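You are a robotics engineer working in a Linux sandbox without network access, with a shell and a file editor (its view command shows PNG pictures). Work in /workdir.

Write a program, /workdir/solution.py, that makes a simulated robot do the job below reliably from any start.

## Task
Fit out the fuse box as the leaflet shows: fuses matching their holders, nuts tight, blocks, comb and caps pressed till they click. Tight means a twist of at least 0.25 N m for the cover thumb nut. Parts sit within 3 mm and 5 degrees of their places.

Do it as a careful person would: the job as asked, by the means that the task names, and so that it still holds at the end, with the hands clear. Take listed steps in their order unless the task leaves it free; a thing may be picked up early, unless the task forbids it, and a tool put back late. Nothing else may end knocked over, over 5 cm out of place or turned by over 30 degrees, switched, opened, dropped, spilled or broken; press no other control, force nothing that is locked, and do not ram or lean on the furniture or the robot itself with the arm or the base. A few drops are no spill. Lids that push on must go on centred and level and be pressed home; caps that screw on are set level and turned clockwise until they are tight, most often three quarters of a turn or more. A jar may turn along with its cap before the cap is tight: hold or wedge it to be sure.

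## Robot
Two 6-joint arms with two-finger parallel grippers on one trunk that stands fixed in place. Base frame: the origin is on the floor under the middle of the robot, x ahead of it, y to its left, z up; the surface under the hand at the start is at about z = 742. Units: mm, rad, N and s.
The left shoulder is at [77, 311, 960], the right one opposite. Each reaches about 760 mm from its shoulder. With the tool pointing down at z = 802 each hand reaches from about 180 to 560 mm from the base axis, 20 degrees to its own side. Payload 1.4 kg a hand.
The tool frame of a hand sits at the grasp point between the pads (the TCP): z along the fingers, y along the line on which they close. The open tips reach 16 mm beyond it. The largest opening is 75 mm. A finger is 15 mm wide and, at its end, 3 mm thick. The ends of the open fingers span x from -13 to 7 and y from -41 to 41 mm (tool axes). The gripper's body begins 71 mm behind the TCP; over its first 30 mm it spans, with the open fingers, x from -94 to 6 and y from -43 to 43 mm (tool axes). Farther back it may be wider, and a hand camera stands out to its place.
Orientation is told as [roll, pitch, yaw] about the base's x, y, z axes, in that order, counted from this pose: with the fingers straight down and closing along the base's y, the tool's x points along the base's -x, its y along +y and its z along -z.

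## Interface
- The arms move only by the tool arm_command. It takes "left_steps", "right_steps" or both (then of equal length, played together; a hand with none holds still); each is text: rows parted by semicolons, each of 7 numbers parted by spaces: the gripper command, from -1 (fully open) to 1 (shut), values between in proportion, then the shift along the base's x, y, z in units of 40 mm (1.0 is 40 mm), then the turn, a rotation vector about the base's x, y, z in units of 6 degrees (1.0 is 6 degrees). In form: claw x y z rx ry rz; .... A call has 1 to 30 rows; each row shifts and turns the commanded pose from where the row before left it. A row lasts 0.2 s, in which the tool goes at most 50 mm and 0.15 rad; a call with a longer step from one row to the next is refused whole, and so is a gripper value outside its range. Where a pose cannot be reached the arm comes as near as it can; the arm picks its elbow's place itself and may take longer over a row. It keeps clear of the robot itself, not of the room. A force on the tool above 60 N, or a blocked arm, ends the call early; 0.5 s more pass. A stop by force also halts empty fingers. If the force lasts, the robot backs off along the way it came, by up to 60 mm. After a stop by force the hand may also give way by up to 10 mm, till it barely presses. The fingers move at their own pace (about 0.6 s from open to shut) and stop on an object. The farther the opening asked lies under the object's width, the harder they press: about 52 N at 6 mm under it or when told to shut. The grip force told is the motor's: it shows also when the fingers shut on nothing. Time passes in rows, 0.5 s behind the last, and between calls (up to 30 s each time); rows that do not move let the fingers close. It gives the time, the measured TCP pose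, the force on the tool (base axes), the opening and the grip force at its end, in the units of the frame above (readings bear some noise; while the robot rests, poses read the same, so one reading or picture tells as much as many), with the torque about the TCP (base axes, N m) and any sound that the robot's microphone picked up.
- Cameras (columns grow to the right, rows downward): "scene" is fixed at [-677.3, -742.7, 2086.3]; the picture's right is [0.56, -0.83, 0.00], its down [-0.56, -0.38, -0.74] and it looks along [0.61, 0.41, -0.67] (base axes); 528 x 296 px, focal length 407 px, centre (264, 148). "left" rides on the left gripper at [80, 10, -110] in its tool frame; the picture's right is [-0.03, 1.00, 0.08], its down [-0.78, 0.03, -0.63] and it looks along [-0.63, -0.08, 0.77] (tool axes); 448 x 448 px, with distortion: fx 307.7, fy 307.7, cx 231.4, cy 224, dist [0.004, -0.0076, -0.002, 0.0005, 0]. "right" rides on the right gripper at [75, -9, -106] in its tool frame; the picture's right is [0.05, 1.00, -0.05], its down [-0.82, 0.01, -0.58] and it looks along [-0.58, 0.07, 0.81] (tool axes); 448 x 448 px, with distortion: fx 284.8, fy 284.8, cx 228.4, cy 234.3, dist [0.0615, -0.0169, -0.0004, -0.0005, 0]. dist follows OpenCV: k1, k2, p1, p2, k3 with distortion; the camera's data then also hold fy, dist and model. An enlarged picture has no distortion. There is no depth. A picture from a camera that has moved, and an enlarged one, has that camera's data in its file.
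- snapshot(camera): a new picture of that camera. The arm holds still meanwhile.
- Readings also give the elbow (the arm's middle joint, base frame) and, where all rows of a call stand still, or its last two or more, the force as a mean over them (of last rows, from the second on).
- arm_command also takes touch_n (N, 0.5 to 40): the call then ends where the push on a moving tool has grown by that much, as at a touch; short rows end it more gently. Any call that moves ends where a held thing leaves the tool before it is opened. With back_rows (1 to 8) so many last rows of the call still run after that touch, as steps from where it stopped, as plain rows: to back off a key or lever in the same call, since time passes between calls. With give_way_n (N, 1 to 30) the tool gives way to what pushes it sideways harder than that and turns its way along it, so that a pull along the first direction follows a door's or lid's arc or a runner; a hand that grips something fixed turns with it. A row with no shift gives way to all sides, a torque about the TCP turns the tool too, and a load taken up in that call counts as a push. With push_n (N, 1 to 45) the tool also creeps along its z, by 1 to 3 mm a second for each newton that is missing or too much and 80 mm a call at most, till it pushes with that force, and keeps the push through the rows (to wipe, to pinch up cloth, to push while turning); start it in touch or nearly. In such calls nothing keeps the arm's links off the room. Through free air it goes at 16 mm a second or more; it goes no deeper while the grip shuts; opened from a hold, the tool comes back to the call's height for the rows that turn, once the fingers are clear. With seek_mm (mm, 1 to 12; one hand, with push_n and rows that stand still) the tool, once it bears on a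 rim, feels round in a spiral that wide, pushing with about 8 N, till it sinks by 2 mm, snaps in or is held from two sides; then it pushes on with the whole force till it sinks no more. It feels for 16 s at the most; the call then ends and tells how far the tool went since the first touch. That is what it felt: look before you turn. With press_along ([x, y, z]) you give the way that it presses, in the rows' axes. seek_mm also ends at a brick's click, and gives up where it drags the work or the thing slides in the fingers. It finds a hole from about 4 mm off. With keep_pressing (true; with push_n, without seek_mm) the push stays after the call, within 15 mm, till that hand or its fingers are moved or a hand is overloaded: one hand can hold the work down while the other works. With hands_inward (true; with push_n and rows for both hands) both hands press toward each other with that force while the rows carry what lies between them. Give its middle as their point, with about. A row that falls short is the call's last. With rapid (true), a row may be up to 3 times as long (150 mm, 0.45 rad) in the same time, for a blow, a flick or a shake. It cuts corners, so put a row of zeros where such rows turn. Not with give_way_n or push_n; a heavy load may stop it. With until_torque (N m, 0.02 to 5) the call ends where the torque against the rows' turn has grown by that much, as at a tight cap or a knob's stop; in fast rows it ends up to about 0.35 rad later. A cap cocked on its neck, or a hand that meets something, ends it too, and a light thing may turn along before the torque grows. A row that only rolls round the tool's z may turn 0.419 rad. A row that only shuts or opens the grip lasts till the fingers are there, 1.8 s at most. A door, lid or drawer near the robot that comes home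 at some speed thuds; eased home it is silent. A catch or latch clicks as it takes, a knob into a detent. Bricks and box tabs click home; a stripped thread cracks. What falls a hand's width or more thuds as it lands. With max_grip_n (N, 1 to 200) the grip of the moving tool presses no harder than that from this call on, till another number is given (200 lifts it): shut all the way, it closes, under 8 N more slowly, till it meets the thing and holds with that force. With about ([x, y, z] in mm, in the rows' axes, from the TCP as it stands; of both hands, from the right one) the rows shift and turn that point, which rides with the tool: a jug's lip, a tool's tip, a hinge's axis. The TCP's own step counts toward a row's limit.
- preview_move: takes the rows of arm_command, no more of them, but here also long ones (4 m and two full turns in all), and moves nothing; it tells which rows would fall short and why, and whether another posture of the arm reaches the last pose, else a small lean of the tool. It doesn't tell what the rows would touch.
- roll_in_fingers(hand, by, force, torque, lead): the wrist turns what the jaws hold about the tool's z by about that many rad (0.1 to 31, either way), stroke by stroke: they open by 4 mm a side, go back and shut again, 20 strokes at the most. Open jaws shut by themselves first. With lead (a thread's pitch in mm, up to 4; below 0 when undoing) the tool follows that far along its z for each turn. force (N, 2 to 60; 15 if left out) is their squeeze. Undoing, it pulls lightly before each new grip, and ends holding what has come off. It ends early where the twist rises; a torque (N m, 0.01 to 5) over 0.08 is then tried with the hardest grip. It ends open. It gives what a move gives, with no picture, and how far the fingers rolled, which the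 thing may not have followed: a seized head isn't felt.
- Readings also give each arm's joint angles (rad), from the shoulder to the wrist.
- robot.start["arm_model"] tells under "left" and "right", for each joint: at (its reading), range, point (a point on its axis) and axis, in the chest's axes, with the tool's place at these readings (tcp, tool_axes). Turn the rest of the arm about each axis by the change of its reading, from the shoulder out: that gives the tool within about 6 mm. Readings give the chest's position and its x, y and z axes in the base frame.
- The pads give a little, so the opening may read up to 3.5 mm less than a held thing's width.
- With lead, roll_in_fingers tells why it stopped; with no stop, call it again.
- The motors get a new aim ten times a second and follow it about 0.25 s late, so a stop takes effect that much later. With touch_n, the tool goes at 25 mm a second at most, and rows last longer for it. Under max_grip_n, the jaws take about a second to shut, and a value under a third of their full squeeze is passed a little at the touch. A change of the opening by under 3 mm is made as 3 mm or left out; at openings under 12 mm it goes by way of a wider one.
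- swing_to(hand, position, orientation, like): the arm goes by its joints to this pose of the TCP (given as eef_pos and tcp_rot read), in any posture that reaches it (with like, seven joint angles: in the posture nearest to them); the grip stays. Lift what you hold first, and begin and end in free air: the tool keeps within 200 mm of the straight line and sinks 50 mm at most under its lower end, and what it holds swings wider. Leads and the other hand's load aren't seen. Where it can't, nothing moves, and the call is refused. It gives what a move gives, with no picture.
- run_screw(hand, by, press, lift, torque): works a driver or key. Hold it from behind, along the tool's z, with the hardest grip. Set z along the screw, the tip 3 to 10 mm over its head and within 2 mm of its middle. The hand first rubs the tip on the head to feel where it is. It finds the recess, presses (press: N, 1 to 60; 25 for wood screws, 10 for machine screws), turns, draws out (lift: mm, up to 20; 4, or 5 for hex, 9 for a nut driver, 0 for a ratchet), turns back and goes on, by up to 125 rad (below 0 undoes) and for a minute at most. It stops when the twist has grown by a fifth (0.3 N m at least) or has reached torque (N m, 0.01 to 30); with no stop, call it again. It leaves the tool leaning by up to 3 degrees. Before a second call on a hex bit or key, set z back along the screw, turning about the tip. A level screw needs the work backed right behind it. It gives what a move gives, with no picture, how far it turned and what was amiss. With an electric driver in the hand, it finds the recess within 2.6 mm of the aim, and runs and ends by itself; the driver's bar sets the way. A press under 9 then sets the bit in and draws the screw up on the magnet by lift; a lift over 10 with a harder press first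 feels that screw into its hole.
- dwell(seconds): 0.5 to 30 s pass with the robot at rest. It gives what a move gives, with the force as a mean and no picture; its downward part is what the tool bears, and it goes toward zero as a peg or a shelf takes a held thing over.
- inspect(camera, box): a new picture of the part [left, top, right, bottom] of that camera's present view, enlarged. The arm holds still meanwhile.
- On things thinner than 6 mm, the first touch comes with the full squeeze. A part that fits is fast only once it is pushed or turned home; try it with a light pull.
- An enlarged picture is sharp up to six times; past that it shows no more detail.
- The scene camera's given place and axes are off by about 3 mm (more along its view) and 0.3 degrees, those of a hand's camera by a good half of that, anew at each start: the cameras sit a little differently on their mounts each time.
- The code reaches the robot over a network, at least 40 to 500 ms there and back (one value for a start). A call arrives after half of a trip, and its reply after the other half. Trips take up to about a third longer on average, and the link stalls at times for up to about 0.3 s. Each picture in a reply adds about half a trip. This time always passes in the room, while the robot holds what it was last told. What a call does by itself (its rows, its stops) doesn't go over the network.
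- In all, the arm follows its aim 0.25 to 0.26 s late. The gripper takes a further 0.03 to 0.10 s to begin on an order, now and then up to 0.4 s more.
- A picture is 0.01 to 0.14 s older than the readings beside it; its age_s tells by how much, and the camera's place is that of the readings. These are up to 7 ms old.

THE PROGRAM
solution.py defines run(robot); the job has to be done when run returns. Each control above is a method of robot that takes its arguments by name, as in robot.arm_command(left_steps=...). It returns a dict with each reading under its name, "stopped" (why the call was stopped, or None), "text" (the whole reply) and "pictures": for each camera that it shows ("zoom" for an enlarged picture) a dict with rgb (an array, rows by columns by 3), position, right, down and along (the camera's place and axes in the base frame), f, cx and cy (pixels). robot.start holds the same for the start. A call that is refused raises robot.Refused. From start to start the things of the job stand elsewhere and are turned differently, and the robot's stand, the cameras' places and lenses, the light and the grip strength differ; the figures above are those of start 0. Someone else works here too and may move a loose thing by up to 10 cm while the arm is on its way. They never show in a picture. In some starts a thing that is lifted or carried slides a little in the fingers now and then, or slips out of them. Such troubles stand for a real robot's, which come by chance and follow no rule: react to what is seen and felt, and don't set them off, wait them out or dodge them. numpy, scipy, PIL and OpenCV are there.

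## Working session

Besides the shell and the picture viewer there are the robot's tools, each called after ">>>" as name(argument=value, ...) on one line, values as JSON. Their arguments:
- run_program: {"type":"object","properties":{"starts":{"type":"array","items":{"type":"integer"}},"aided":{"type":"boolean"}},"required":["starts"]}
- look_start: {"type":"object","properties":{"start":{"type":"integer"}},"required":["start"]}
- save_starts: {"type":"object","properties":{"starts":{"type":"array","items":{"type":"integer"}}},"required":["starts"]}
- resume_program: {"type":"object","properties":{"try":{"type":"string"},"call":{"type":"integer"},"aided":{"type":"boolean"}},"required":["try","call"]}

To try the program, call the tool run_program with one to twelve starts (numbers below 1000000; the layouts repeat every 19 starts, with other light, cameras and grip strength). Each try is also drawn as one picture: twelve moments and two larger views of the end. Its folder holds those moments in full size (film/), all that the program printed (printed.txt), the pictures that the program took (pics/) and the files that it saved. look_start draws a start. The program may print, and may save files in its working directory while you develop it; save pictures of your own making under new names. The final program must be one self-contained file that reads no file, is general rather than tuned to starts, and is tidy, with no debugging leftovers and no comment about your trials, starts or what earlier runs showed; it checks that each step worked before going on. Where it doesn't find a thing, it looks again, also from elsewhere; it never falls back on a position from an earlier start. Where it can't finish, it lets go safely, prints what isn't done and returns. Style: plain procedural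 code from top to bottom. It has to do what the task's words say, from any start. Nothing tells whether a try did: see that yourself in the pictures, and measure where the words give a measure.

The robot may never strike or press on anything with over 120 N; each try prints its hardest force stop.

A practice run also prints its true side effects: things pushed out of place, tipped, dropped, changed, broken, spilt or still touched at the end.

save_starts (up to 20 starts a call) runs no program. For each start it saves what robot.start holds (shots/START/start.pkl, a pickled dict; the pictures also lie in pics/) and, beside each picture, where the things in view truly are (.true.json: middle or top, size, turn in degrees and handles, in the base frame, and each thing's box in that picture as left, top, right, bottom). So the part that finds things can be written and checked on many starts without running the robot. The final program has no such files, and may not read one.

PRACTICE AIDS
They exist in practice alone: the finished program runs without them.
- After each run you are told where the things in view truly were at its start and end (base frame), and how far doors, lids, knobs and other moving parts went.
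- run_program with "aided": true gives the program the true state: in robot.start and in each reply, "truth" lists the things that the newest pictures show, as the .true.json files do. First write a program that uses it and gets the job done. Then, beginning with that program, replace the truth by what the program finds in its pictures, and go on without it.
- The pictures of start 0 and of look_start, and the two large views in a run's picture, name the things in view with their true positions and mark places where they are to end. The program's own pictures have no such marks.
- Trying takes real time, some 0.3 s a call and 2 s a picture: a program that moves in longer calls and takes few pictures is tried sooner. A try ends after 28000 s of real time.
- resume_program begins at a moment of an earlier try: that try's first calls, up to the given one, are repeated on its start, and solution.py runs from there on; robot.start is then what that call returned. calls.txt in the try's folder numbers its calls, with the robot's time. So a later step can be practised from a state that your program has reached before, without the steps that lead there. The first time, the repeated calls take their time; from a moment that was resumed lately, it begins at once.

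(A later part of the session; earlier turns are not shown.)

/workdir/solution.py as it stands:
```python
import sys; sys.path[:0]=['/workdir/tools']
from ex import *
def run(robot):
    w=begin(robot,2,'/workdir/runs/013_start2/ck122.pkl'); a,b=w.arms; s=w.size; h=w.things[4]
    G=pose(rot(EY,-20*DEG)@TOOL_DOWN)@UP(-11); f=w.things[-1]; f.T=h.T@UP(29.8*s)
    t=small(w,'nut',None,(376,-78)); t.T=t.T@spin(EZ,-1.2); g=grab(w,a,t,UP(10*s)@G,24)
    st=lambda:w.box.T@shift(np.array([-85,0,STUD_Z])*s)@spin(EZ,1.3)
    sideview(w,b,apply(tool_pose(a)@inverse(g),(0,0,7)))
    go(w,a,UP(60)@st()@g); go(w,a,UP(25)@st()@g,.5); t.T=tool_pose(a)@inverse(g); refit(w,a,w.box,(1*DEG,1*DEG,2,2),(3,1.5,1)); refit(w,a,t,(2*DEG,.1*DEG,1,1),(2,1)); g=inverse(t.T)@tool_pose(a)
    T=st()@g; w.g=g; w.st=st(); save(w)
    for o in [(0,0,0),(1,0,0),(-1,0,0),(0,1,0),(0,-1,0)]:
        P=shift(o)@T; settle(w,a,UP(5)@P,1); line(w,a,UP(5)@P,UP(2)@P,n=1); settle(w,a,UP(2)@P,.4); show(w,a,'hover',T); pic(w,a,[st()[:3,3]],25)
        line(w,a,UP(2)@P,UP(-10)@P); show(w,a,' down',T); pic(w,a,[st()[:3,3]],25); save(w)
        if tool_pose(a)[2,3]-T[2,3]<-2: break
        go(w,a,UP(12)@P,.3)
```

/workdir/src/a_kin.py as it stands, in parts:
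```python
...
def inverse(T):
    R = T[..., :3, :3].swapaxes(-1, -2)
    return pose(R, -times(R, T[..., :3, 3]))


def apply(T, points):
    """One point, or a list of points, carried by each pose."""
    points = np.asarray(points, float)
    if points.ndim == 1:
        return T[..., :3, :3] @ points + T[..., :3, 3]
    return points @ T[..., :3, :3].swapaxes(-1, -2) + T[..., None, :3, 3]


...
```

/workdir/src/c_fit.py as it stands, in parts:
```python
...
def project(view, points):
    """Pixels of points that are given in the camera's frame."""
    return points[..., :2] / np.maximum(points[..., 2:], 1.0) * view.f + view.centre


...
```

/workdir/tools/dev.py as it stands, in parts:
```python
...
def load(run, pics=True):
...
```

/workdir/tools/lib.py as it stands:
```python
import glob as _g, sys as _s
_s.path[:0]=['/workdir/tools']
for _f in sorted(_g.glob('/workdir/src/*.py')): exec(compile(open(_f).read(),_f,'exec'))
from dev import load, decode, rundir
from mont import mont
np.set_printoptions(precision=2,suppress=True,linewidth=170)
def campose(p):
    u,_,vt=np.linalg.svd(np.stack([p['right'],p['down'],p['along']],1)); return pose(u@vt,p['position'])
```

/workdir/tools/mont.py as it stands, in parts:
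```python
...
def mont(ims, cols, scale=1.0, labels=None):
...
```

View /workdir/v/a.png

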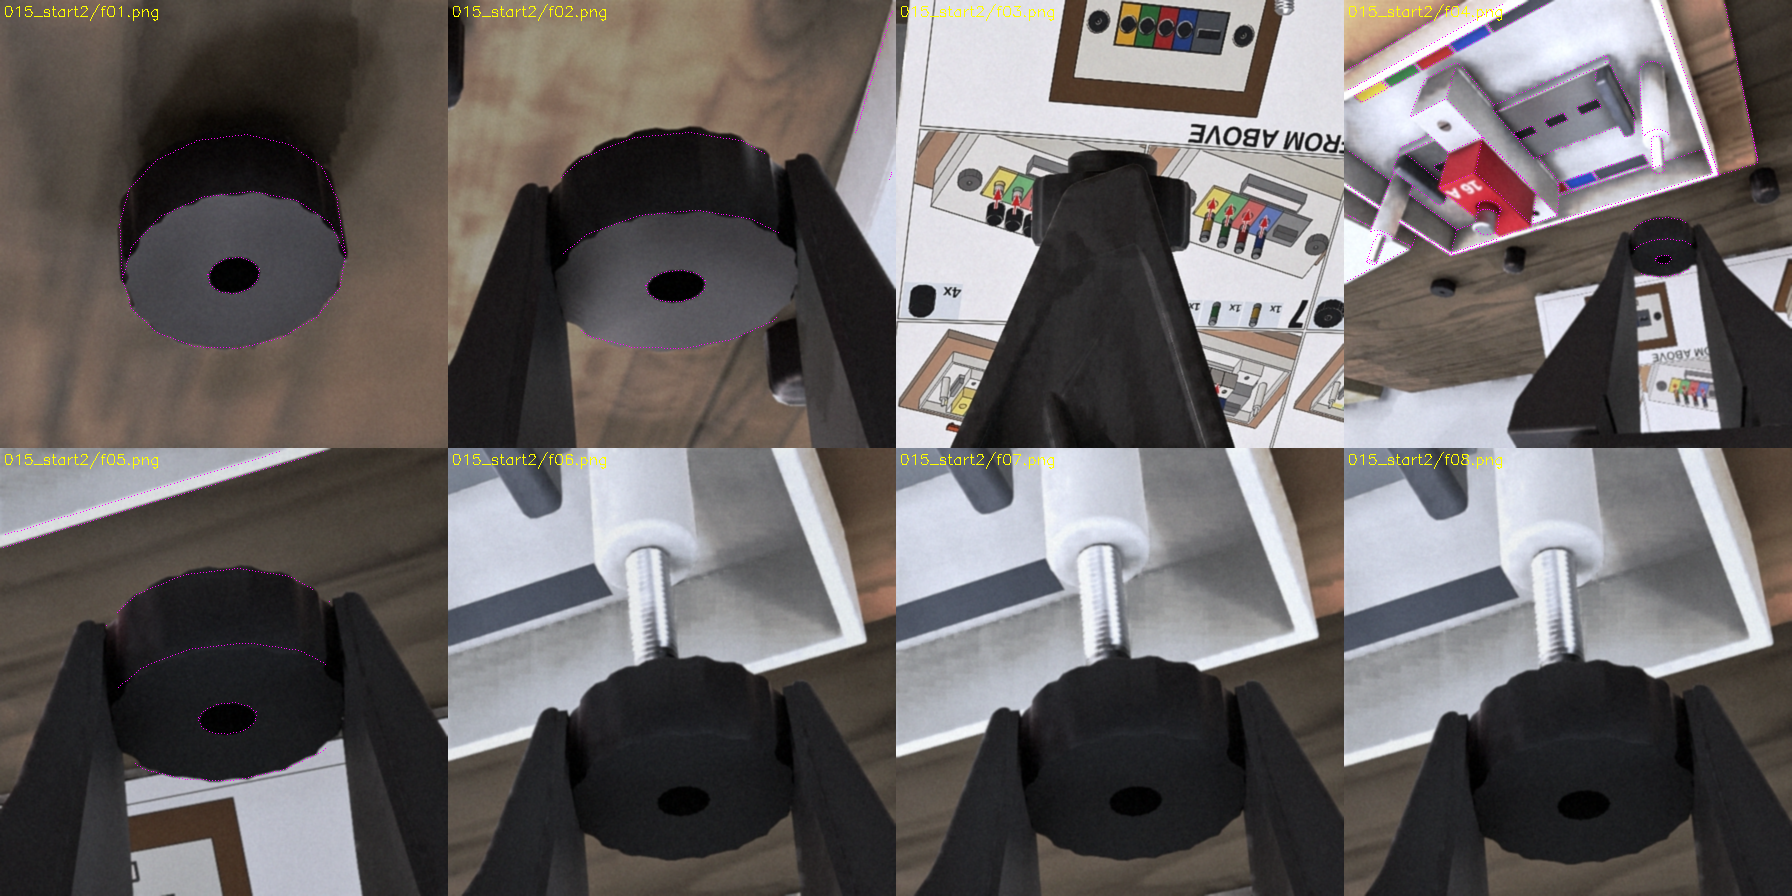

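```bash
cd /workdir && cat > /tmp/c.py <<'E'
import sys; sys.path[:0]=['/workdir/tools']
from sv import *
shots,things,P,X=pickle.load(open('/workdir/v/ba.pkl','rb'))
ims=[]
for key in ('cap','cartr','nut','comb'):
    o=[]
    for t in things:
        if key in t.name:
            for sh in shots:
                v=sh.views[1]; p=apply(inverse(sh.C)@t.T,t.mid); u=project(v,p); r=(60 if key=='comb' else 22 if key=='cartr' else 17)*v.f/p[2]
                if (u>r*.7).all() and (u<448-r*.7).all() and p[2]>0: o.append((-r,cv2.resize(cv2.getRectSubPix(v.image,(int(2*r),int(2*r)),tuple(u)),(300,300),interpolation=cv2.INTER_CUBIC)))
    ims+=([(255*(x[1][:,:,::-1].clip(0,255)/255)**.7).astype(np.uint8) for x in sorted(o,key=lambda x:x[0])]*3)[:6]
cv2.imwrite('v/a.png',mont(ims,6))
E
python3 /tmp/c.py
```

```text
(no output)
```

View /workdir/v/a.png

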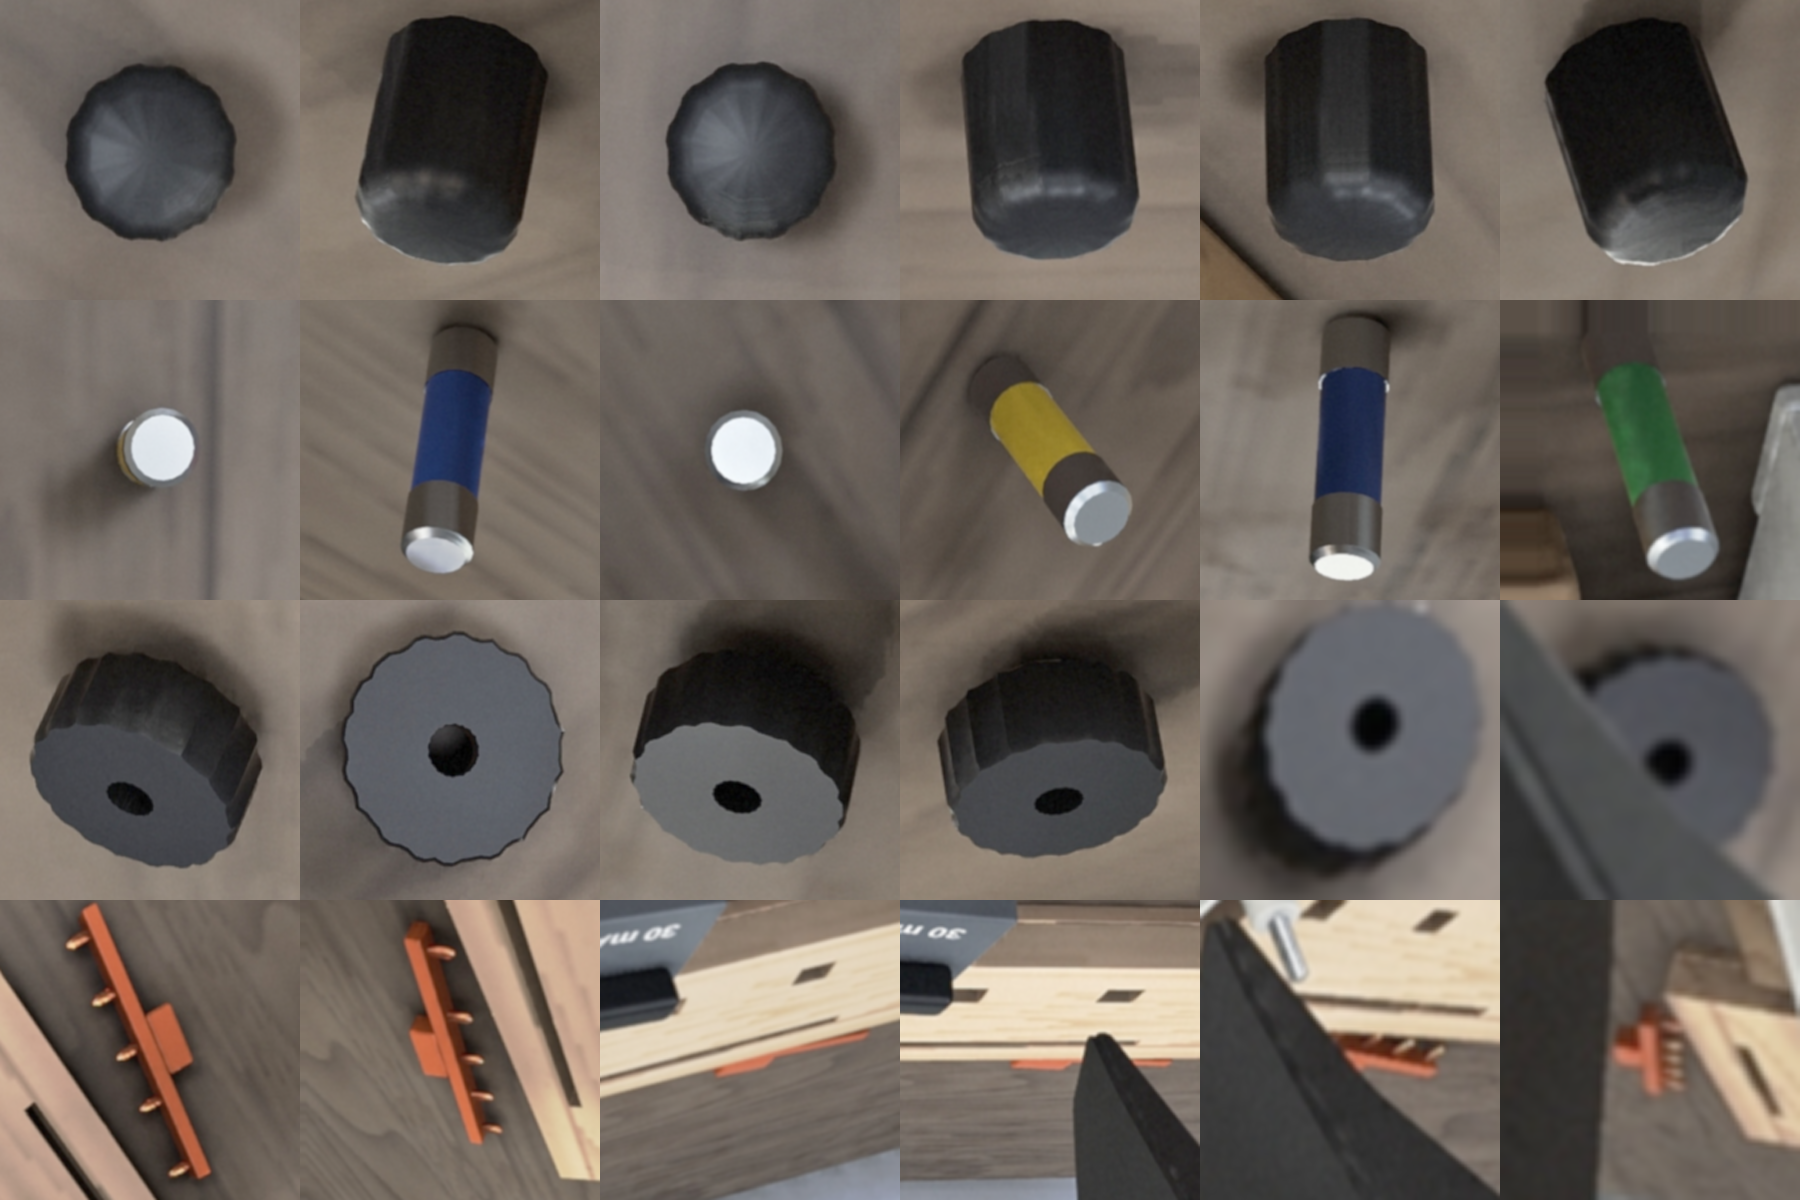

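```bash
cd /workdir && wc -l src/*.py tools/*.py solution.py
```

```text
  174 src/a_kin.py
  146 src/b_shapes.py
  170 src/c_fit.py
  146 src/d_find.py
  146 src/e_calib.py
  101 src/f_move.py
  101 tools/ba.py
   36 tools/dev.py
   67 tools/ex.py
   39 tools/kin1.py
    8 tools/lib.py
   15 tools/mont.py
   49 tools/pshapes.py
   52 tools/survey0.py
   40 tools/sv.py
   13 tools/t_cal.py
   15 tools/t_find.py
   15 solution.py
 1333 total
```

```bash
cd /workdir && cat src/a_kin.py src/b_shapes.py
```

```text
import functools
import itertools
import math
from types import SimpleNamespace as Record

import cv2
import numpy as np
from scipy import ndimage
from scipy.spatial import ConvexHull
from scipy.spatial.transform import Rotation

# ---------------------------------------------------------------------------
# Rigid motions: 4 x 4 matrices in mm and rad, singly or in arrays
# ---------------------------------------------------------------------------
DEG = math.pi / 180
EX, EY, EZ = np.eye(3)
HANDS = ("left", "right")


def length(v):
    return np.linalg.norm(v, axis=-1)


def unit(v):
    return np.asarray(v) / np.maximum(length(v), 1e-12)[..., None]


def rot(axis, angle=1.0):
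    vectors = np.asarray(angle, float)[..., None] * axis
    return Rotation.from_rotvec(vectors.reshape(-1, 3)).as_matrix().reshape(vectors.shape + (3,))


def rotvec(R):
    return Rotation.from_matrix(R.reshape(-1, 3, 3)).as_rotvec().reshape(R.shape[:-1])


def pose(R, position=(0, 0, 0)):
    T = np.zeros(np.broadcast_shapes(np.shape(R)[:-2], np.shape(position)[:-1]) + (4, 4))
    T[..., :3, :3], T[..., :3, 3], T[..., 3, 3] = R, position, 1
    return T


def shift(vector):
    return pose(np.eye(3), vector)


def spin(axis, angle):
    return pose(rot(axis, angle))


def times(R, v):
    return (R @ np.asarray(v, float)[..., None])[..., 0]


def inverse(T):
    R = T[..., :3, :3].swapaxes(-1, -2)
    return pose(R, -times(R, T[..., :3, 3]))


def apply(T, points):
    """One point, or a list of points, carried by each pose."""
    points = np.asarray(points, float)
    if points.ndim == 1:
        return T[..., :3, :3] @ points + T[..., :3, 3]
    return points @ T[..., :3, :3].swapaxes(-1, -2) + T[..., None, :3, 3]


def nudged(T, step):
    return T @ pose(rot(step[..., :3]), step[..., 3:])


def difference(A, B):
    """The turn and the shift that lead from pose A to pose B, in A's frame."""
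    D = inverse(A) @ B
    return np.concatenate([rotvec(D[..., :3, :3]), D[..., :3, 3]], -1)


# ---------------------------------------------------------------------------
# Arm kinematics. Joints: azimuth, shoulder, elbow, wrist pitch, wrist yaw, roll
# ---------------------------------------------------------------------------
SIDE = {"left": 1.0, "right": -1.0}
TOOL_DOWN = np.diag([-1.0, 1.0, -1.0])
SHOULDER_OUT, UPPER_ARM, FOREARM, ELBOW_BEND, WRIST_LINK = 20.0, 264.0, 252.2, 0.2402, 73.9
WRIST_IN_TOOL = np.array([-44.0, 0.0, -166.4])
JOINT_LOW = np.array([-2.5, -1.535, 0.24, -1.535, -1.535, -2.059])
JOINT_HIGH = np.array([2.5, 2.059, 3.054, 1.535, 1.535, 2.059])
JOINT_USUAL = np.array([0.0, 0.5, 1.4, 1.0, 0.0, 0.0])
JOINT_STIFFNESS = np.array([80.0, 80.0, 80.0, 10.0, 10.0, 10.0])

# How far the true arm may differ from its readings: the joints' offsets, gains, give under weight and play,
# the links' lengths, the seat of the arm on the trunk and that of the camera on the hand.
ERROR_SPREAD = np.concatenate([
    np.array([0.5, 0.5, 0.5, 2.5, 2.5, 2.5]) * DEG, np.full(6, 0.4 * DEG),
    np.array([0.01, 0.05, 0.05, 0.5, 0.5, 0.5]) * DEG, np.full(6, 0.1 * DEG), np.full(3, 0.7),
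    np.repeat([1.0 * DEG, 6.0], 3), np.repeat([0.2 * DEG, 1.8], 3)])


def arm_base(hand):
    return np.array([60.0, 300.0 * SIDE[hand], 960.1])


def read_joints(reply, hand):
    q, s = reply[hand + "_joint angles"], SIDE[hand]
    return np.array([-s * q[0], q[1], q[3], q[4], s * (q[5] - math.pi / 2), s * q[6]])


def read_pose(reply, hand):
    turn = Rotation.from_euler("xyz", reply[hand + "_tcp_rot"]).as_matrix()
    return pose(turn @ TOOL_DOWN, reply[hand + "_eef_pos"])


def arm_chain(hand, q):
    """The tool's pose, and a point and the axis of each joint."""
    heading = rot(EZ, q[..., 0])
    out, across = heading[..., 0], heading[..., 1]
    points = [arm_base(hand) + 0 * out, arm_base(hand) + SHOULDER_OUT * out]
    pitch = np.cumsum(q[..., 1:4], -1) - (0, ELBOW_BEND, 0)
    for k, link in enumerate((UPPER_ARM, FOREARM, WRIST_LINK)):
        points.append(points[-1] + link * (np.sin(pitch[..., k, None]) * out + np.cos(pitch[..., k, None]) * EZ))
    wrist = heading @ rot(EY, pitch[..., 2] - math.pi)
    R = wrist @ rot(EX, q[..., 4]) @ rot(EZ, q[..., 5]) @ TOOL_DOWN
    axes = np.stack([heading[..., 2], across, across, across, wrist[..., 0], -R[..., 2]], -2)
    return pose(R, points[-1] - R @ WRIST_IN_TOOL), np.stack(points + points[-1:], -2), axes


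def arm_joints(hand, T):
    """The joints for a tool pose, and the room left to their limits (rad; below 0: out of reach)."""
    R, p = T[..., :3, :3], T[..., :3, 3]
    wrist = p + R @ WRIST_IN_TOOL - arm_base(hand)
    azimuth = np.arctan2(wrist[..., 1], wrist[..., 0])
    c, s = np.cos(azimuth), np.sin(azimuth)
    z_out = R[..., 0, 2] * c + R[..., 1, 2] * s
    yaw = np.arcsin(np.clip(R[..., 1, 2] * c - R[..., 0, 2] * s, -1, 1))
    pitch = np.arctan2(z_out, R[..., 2, 2]) % (2 * math.pi)
    r = np.hypot(wrist[..., 0], wrist[..., 1]) - SHOULDER_OUT - WRIST_LINK * np.sin(pitch)
    h = wrist[..., 2] - WRIST_LINK * np.cos(pitch)
    cosine = (r * r + h * h - UPPER_ARM ** 2 - FOREARM ** 2) / (2 * UPPER_ARM * FOREARM)
    bend = np.arccos(np.clip(cosine, -1, 1))
    lift = np.arctan2(r, h) - np.arctan2(FOREARM * np.sin(bend), UPPER_ARM + FOREARM * np.cos(bend))
    hinge = np.stack([-np.cos(pitch) * c, -np.cos(pitch) * s, np.sin(pitch)], -1)
    roll = np.arctan2(-(R[..., :, 1] * hinge).sum(-1), -(R[..., :, 0] * hinge).sum(-1))
    elbow = bend + ELBOW_BEND
    q = np.stack([azimuth, lift, elbow, pitch - lift - elbow, yaw, roll], -1)
    room = np.minimum(q - JOINT_LOW, JOINT_HIGH - q)
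    room[..., 2] = np.where(cosine > 1, 1 - cosine, np.minimum(room[..., 2], 2 * (1 - cosine)))
    return q, room.min(-1)


def weight_torques(hand, q):
    """Roughly what the arm's own weight puts on each joint (N m)."""
    T, points, axes = arm_chain(hand, q)
    centres = np.stack([points[..., 1:3, :].mean(-2), points[..., 2:4, :].mean(-2),
                        points[..., 4, :] + 50 * axes[..., 4, :], apply(T, (-44, 0, -160)), apply(T, (-40, 0, -90))], -2)
    borne = np.triu(np.ones((6, 6)))[:, 1:] * (1.3, 1.0, 0.46, 0.35, 0.7)
    levers = borne @ centres - borne.sum(1)[:, None] * points
    return 9.81e-3 * (np.cross(levers, -EZ) * axes).sum(-1)


def true_tool(hand, errors, q):
    """Where the tool truly is when the joints read q."""
    offset, gain, give, play, stretch, seat = np.split(errors[..., :-6], [6, 12, 18, 24, 27], -1)
    torques = weight_torques(hand, q)
    T, points, _ = arm_chain(hand, q + offset + gain * (q - JOINT_USUAL) + give * torques + play * np.tanh(torques / 0.03))
    T[..., :3, 3] += (stretch[..., None] * unit(np.diff(points[..., 1:5, :], axis=-2))).sum(-2) - arm_base(hand)
    return nudged(shift(arm_base(hand)), seat) @ T


def joints_for(arm, T):
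    """The joint readings at which the tool truly has the pose T, and the room left to their limits."""
    aim = T
    for _ in range(3):
        q = arm_joints(arm.hand, aim)[0]
        aim = T @ inverse(true_tool(arm.hand, arm.errors, q)) @ arm_chain(arm.hand, q)[0]
    return arm_joints(arm.hand, aim)


# ---------------------------------------------------------------------------
# Shapes: each kind of thing is a list of convex solids, in mm at size 1
# ---------------------------------------------------------------------------
PAINT = {
    "white": (225, 225, 220), "grey": (95, 100, 110), "black": (35, 35, 38), "steel": (170, 170, 175),
    "blue": (35, 75, 180), "red": (195, 35, 40), "green": (45, 140, 60), "yellow": (235, 195, 45),
    "orange": (215, 85, 35), "copper": (215, 130, 75), "board": (185, 135, 100), "pine": (240, 205, 160),
    "table": (100, 85, 75), "paper": (220, 220, 220), "gloss": (75, 78, 85),
}


def solid(corners, paint, trust=1.0):
    """A convex solid: its planes, and its edges with the two planes that meet in each."""
    corners = np.asarray(corners, float)
    hull = ConvexHull(corners)
    first, plane_of = np.unique(hull.equations.round(4) + 0.0, axis=0, return_index=True, return_inverse=True)[1:]
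    planes, edges = hull.equations[first], []
    for i, neighbours in enumerate(hull.neighbors):
        for j in neighbours:
            if plane_of[i] < plane_of[j]:
                ends = corners[np.intersect1d(hull.simplices[i], hull.simplices[j])]
                edges.append([ends[0], ends[1], planes[plane_of[i], :3], planes[plane_of[j], :3]])
    middle = (corners.min(0) + corners.max(0)) / 2
    return Record(corners=corners, planes=planes, edges=np.array(edges), paint=paint, trust=trust,
                  middle=middle, radius=np.linalg.norm(corners - middle, axis=1).max())


def cuboid(x, y, z, paint, trust=1.0, bevel=0.0):
    """A box. A range given as one number runs from its negative to it."""
    spans = np.array([(-v, v) if np.isscalar(v) else sorted(v) for v in (x, y, z)], float)
    insets = [bevel * (1 - axis) for axis in np.eye(3)] if bevel else [np.zeros(3)]
    corners = [c for inset in insets for c in itertools.product(*(spans + np.outer(inset, (1, -1))))]
    return solid(corners, paint, trust)


def turned(x, y, profile, paint, trust=1.0, sides=15):
    """A solid of revolution about z through (x, y), from its (radius, height) pairs."""
    angles = np.arange(sides) * 2 * math.pi / sides
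    swell = 1 + (math.pi / sides) ** 2 / 4
    return solid([(x + swell * r * math.cos(a), y + swell * r * math.sin(a), z) for r, z in profile for a in angles],
                 paint, trust)


def rod(x, y, radius, z, paint, trust=1.0, sides=11):
    return turned(x, y, [(radius, z[0]), (radius, z[1])], paint, trust, sides)


def mark(x, y, z, paint, trust=1.0):
    return cuboid(x, y, (z - 0.1, z + 0.05), paint, trust)


COLOURS = ("blue", "red", "green", "yellow")
SHOULDER_Z, NOSE_Z, NOSE_Y, TERMINAL_Y = 29.8, 54.0, 22.0, 37.0
FLOOR_Z, RAIL_Z, RIM_Z, STUD_X, STUD_Z = 22.8, 30.0, 44.4, 85.0, 89.3
COVER_Z = 30.75
SLOT_EDGES = np.array([-62.5, -26.1, -4.0, 18.1, 40.2, 62.3])
COMB_PINS = (-48.0, -19.2, 2.9, 24.9, 47.0)


def block_shape(half, paint, top):
    return [cuboid(half, 45, (5.8, SHOULDER_Z), "white"), cuboid(half, NOSE_Y, (SHOULDER_Z, top), paint),
            cuboid(half, (18.2, 45), (0, 5.8), "white", 0.3, 1.1), cuboid(half, (-18.2, -45), (0, 5.8), "white", 0.3, 1.1)]


def box_shape(strips):
    solids = [cuboid(125, 90, (0, 19.6), "board", 0.2, 1.5), cuboid(102, 62, (19.6, FLOOR_Z), "white", 0.5),
              cuboid(68, 17.4, (FLOOR_Z, RAIL_Z), "grey")]
    solids += [mark((x - 6, x + 6), 2.5, RAIL_Z, "black") for x in range(-50, 51, 20)]
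    for s in (-1, 1):
        solids += [cuboid((99 * s, 102 * s), 62, (FLOOR_Z, RIM_Z), "white"),
                   cuboid(99, (59 * s, 62 * s), (FLOOR_Z, RIM_Z), "white"),
                   cuboid((62.6 * s, 68.7 * s), 17.1, (29, 41.8), "grey", 0.5, 1),
                   rod(STUD_X * s, 0, 6, (FLOOR_Z, 72), "white", 0.5), rod(STUD_X * s, 0, 2.4, (72, STUD_Z), "steel", 0.5)]
        solids += [mark((a + 0.8, b - 0.8), (47.7 * s, 56.4 * s), FLOOR_Z, paint)
                   for a, b, paint in zip(SLOT_EDGES, SLOT_EDGES[1:], strips)]
    return solids


def cover_shape():
    plate = (COVER_Z - 3, COVER_Z)
    solids = [cuboid(36.8, (-53.3, -38.4), (COVER_Z - 1, 45.4), "grey", 0.5, 1), mark(35, (-51.9, -39.7), 45.4, "white", 0.5)]
    for s in (-1, 1):
        solids += [cuboid(102, (22.9 * s, 62 * s), plate, "white"), cuboid((62.85 * s, 102 * s), 22.9, plate, "white"),
                   cuboid((99 * s, 102 * s), 62, (0, plate[0]), "white", 0.5),
                   cuboid(99, (59 * s, 62 * s), (0, plate[0]), "white", 0.5),
                   mark((STUD_X * s - 3.25, STUD_X * s + 3.25), 3.25, COVER_Z, "black")]
    return solids


@functools.lru_cache(None)
def shape(kind, colour=None, size=1.0):
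    """The solids of a kind of thing, with the origin in the middle of its underside."""
    if kind == "leaflet":
        return [solid([(x, y, z) for x, z in ((0, 0), (126, 270), (170, 0)) for y in (-215, 215)], "paper")]
    if size != 1:
        return [solid(s.corners * size, s.paint, s.trust) for s in shape(kind, colour)]
    if kind == "box":
        return box_shape(("grey",) + colour if colour else ())
    if kind == "cover":
        return cover_shape()
    if kind == "rack":
        return [cuboid(100, 45, (0, 20), "pine")]
    if kind == "isolator":
        return block_shape(17.8, "grey", 53.5) + [cuboid(13, 4.2, (52.5, 63), "black", 0.1, 1)]
    if kind == "holder":
        return block_shape(10.8, colour, NOSE_Z) + [rod(0, 0, 5.65, (NOSE_Z - 0.1, NOSE_Z + 0.05), "black")]
    if kind == "comb":
        return ([cuboid(54.5, 5, (8.6, 14.5), "orange"), cuboid(12, 4.8, (13.5, 26), "orange", 1, 1)]
                + [turned(x, 0, [(1.2, 0), (2, 3), (2, 8.6)], "copper", 0.5, 7) for x in COMB_PINS])
    if kind == "fuse":
        return [turned(0, 0, [(4.15, 0), (5.15, 1), (5.15, 8.7)], "table", 0.3), rod(0, 0, 5, (8.7, 29.3), colour, 1, 15),
                turned(0, 0, [(5.15, 29.3), (5.15, 37), (4.15, 38)], "steel", 0.5)]
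    if kind == "cap":
        return [turned(0, 0, [(9.4, 0), (9.4, 17.6), (8, 20), (1, 21)], "black")]
    return [rod(0, 0, 12.2, (5.1, 13.7), "black", 0.7, 15), rod(0, 0, 12.1, (5, 13.8), "gloss", 0, 15),
            rod(0, 0, 2.8, (-0.05, 13.85), "black", 2)]


def corners_of(solids):
    return np.concatenate([s.corners for s in solids])


def middle_of(solids):
    corners = corners_of(solids)
    return (corners.min(0) + corners.max(0)) / 2


def resting_poses(kind, solids):
    """The ways a thing can lie on a level top at height 0, with its middle over the origin; upright comes first."""
    turns = {"holder": [(EY, 90), (EY, 180), (EX, 90)], "isolator": [(EY, 90), (EX, 90)], "fuse": [(EY, 90)],
             "cap": [(EY, 90)], "nut": [(EY, 90)], "comb": [(EX, 90), (EX, -90), (EX, 180)]}.get(kind, [])
    poses = [spin(axis, angle * DEG) @ shift(-middle_of(solids)) for axis, angle in [(EZ, 0)] * (kind != "comb") + turns]
    return [shift(-apply(T, corners_of(solids))[:, 2].min() * EZ) @ T for T in poses]


@functools.lru_cache(None)
def gripper_shape(gap):
    """What the gripper hides from its own camera, with a margin."""
    solids = [cuboid((-94, 8), 65, (-100, -60), "black", 0)]
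    for s in (-1, 1):
        cuts = [[(x, s * (gap / 2 + y), z) for x in (back, 9) for y in (-2, thick)]
                for z, back, thick in ((19, -8, 5), (-12, -37, 11), (-45, -80, 25), (-70, -92, 25))]
        solids += [solid(cuts[0] + cuts[1], "black", 0), solid(cuts[1] + cuts[2] + cuts[3], "black", 0)]
    return solids
```

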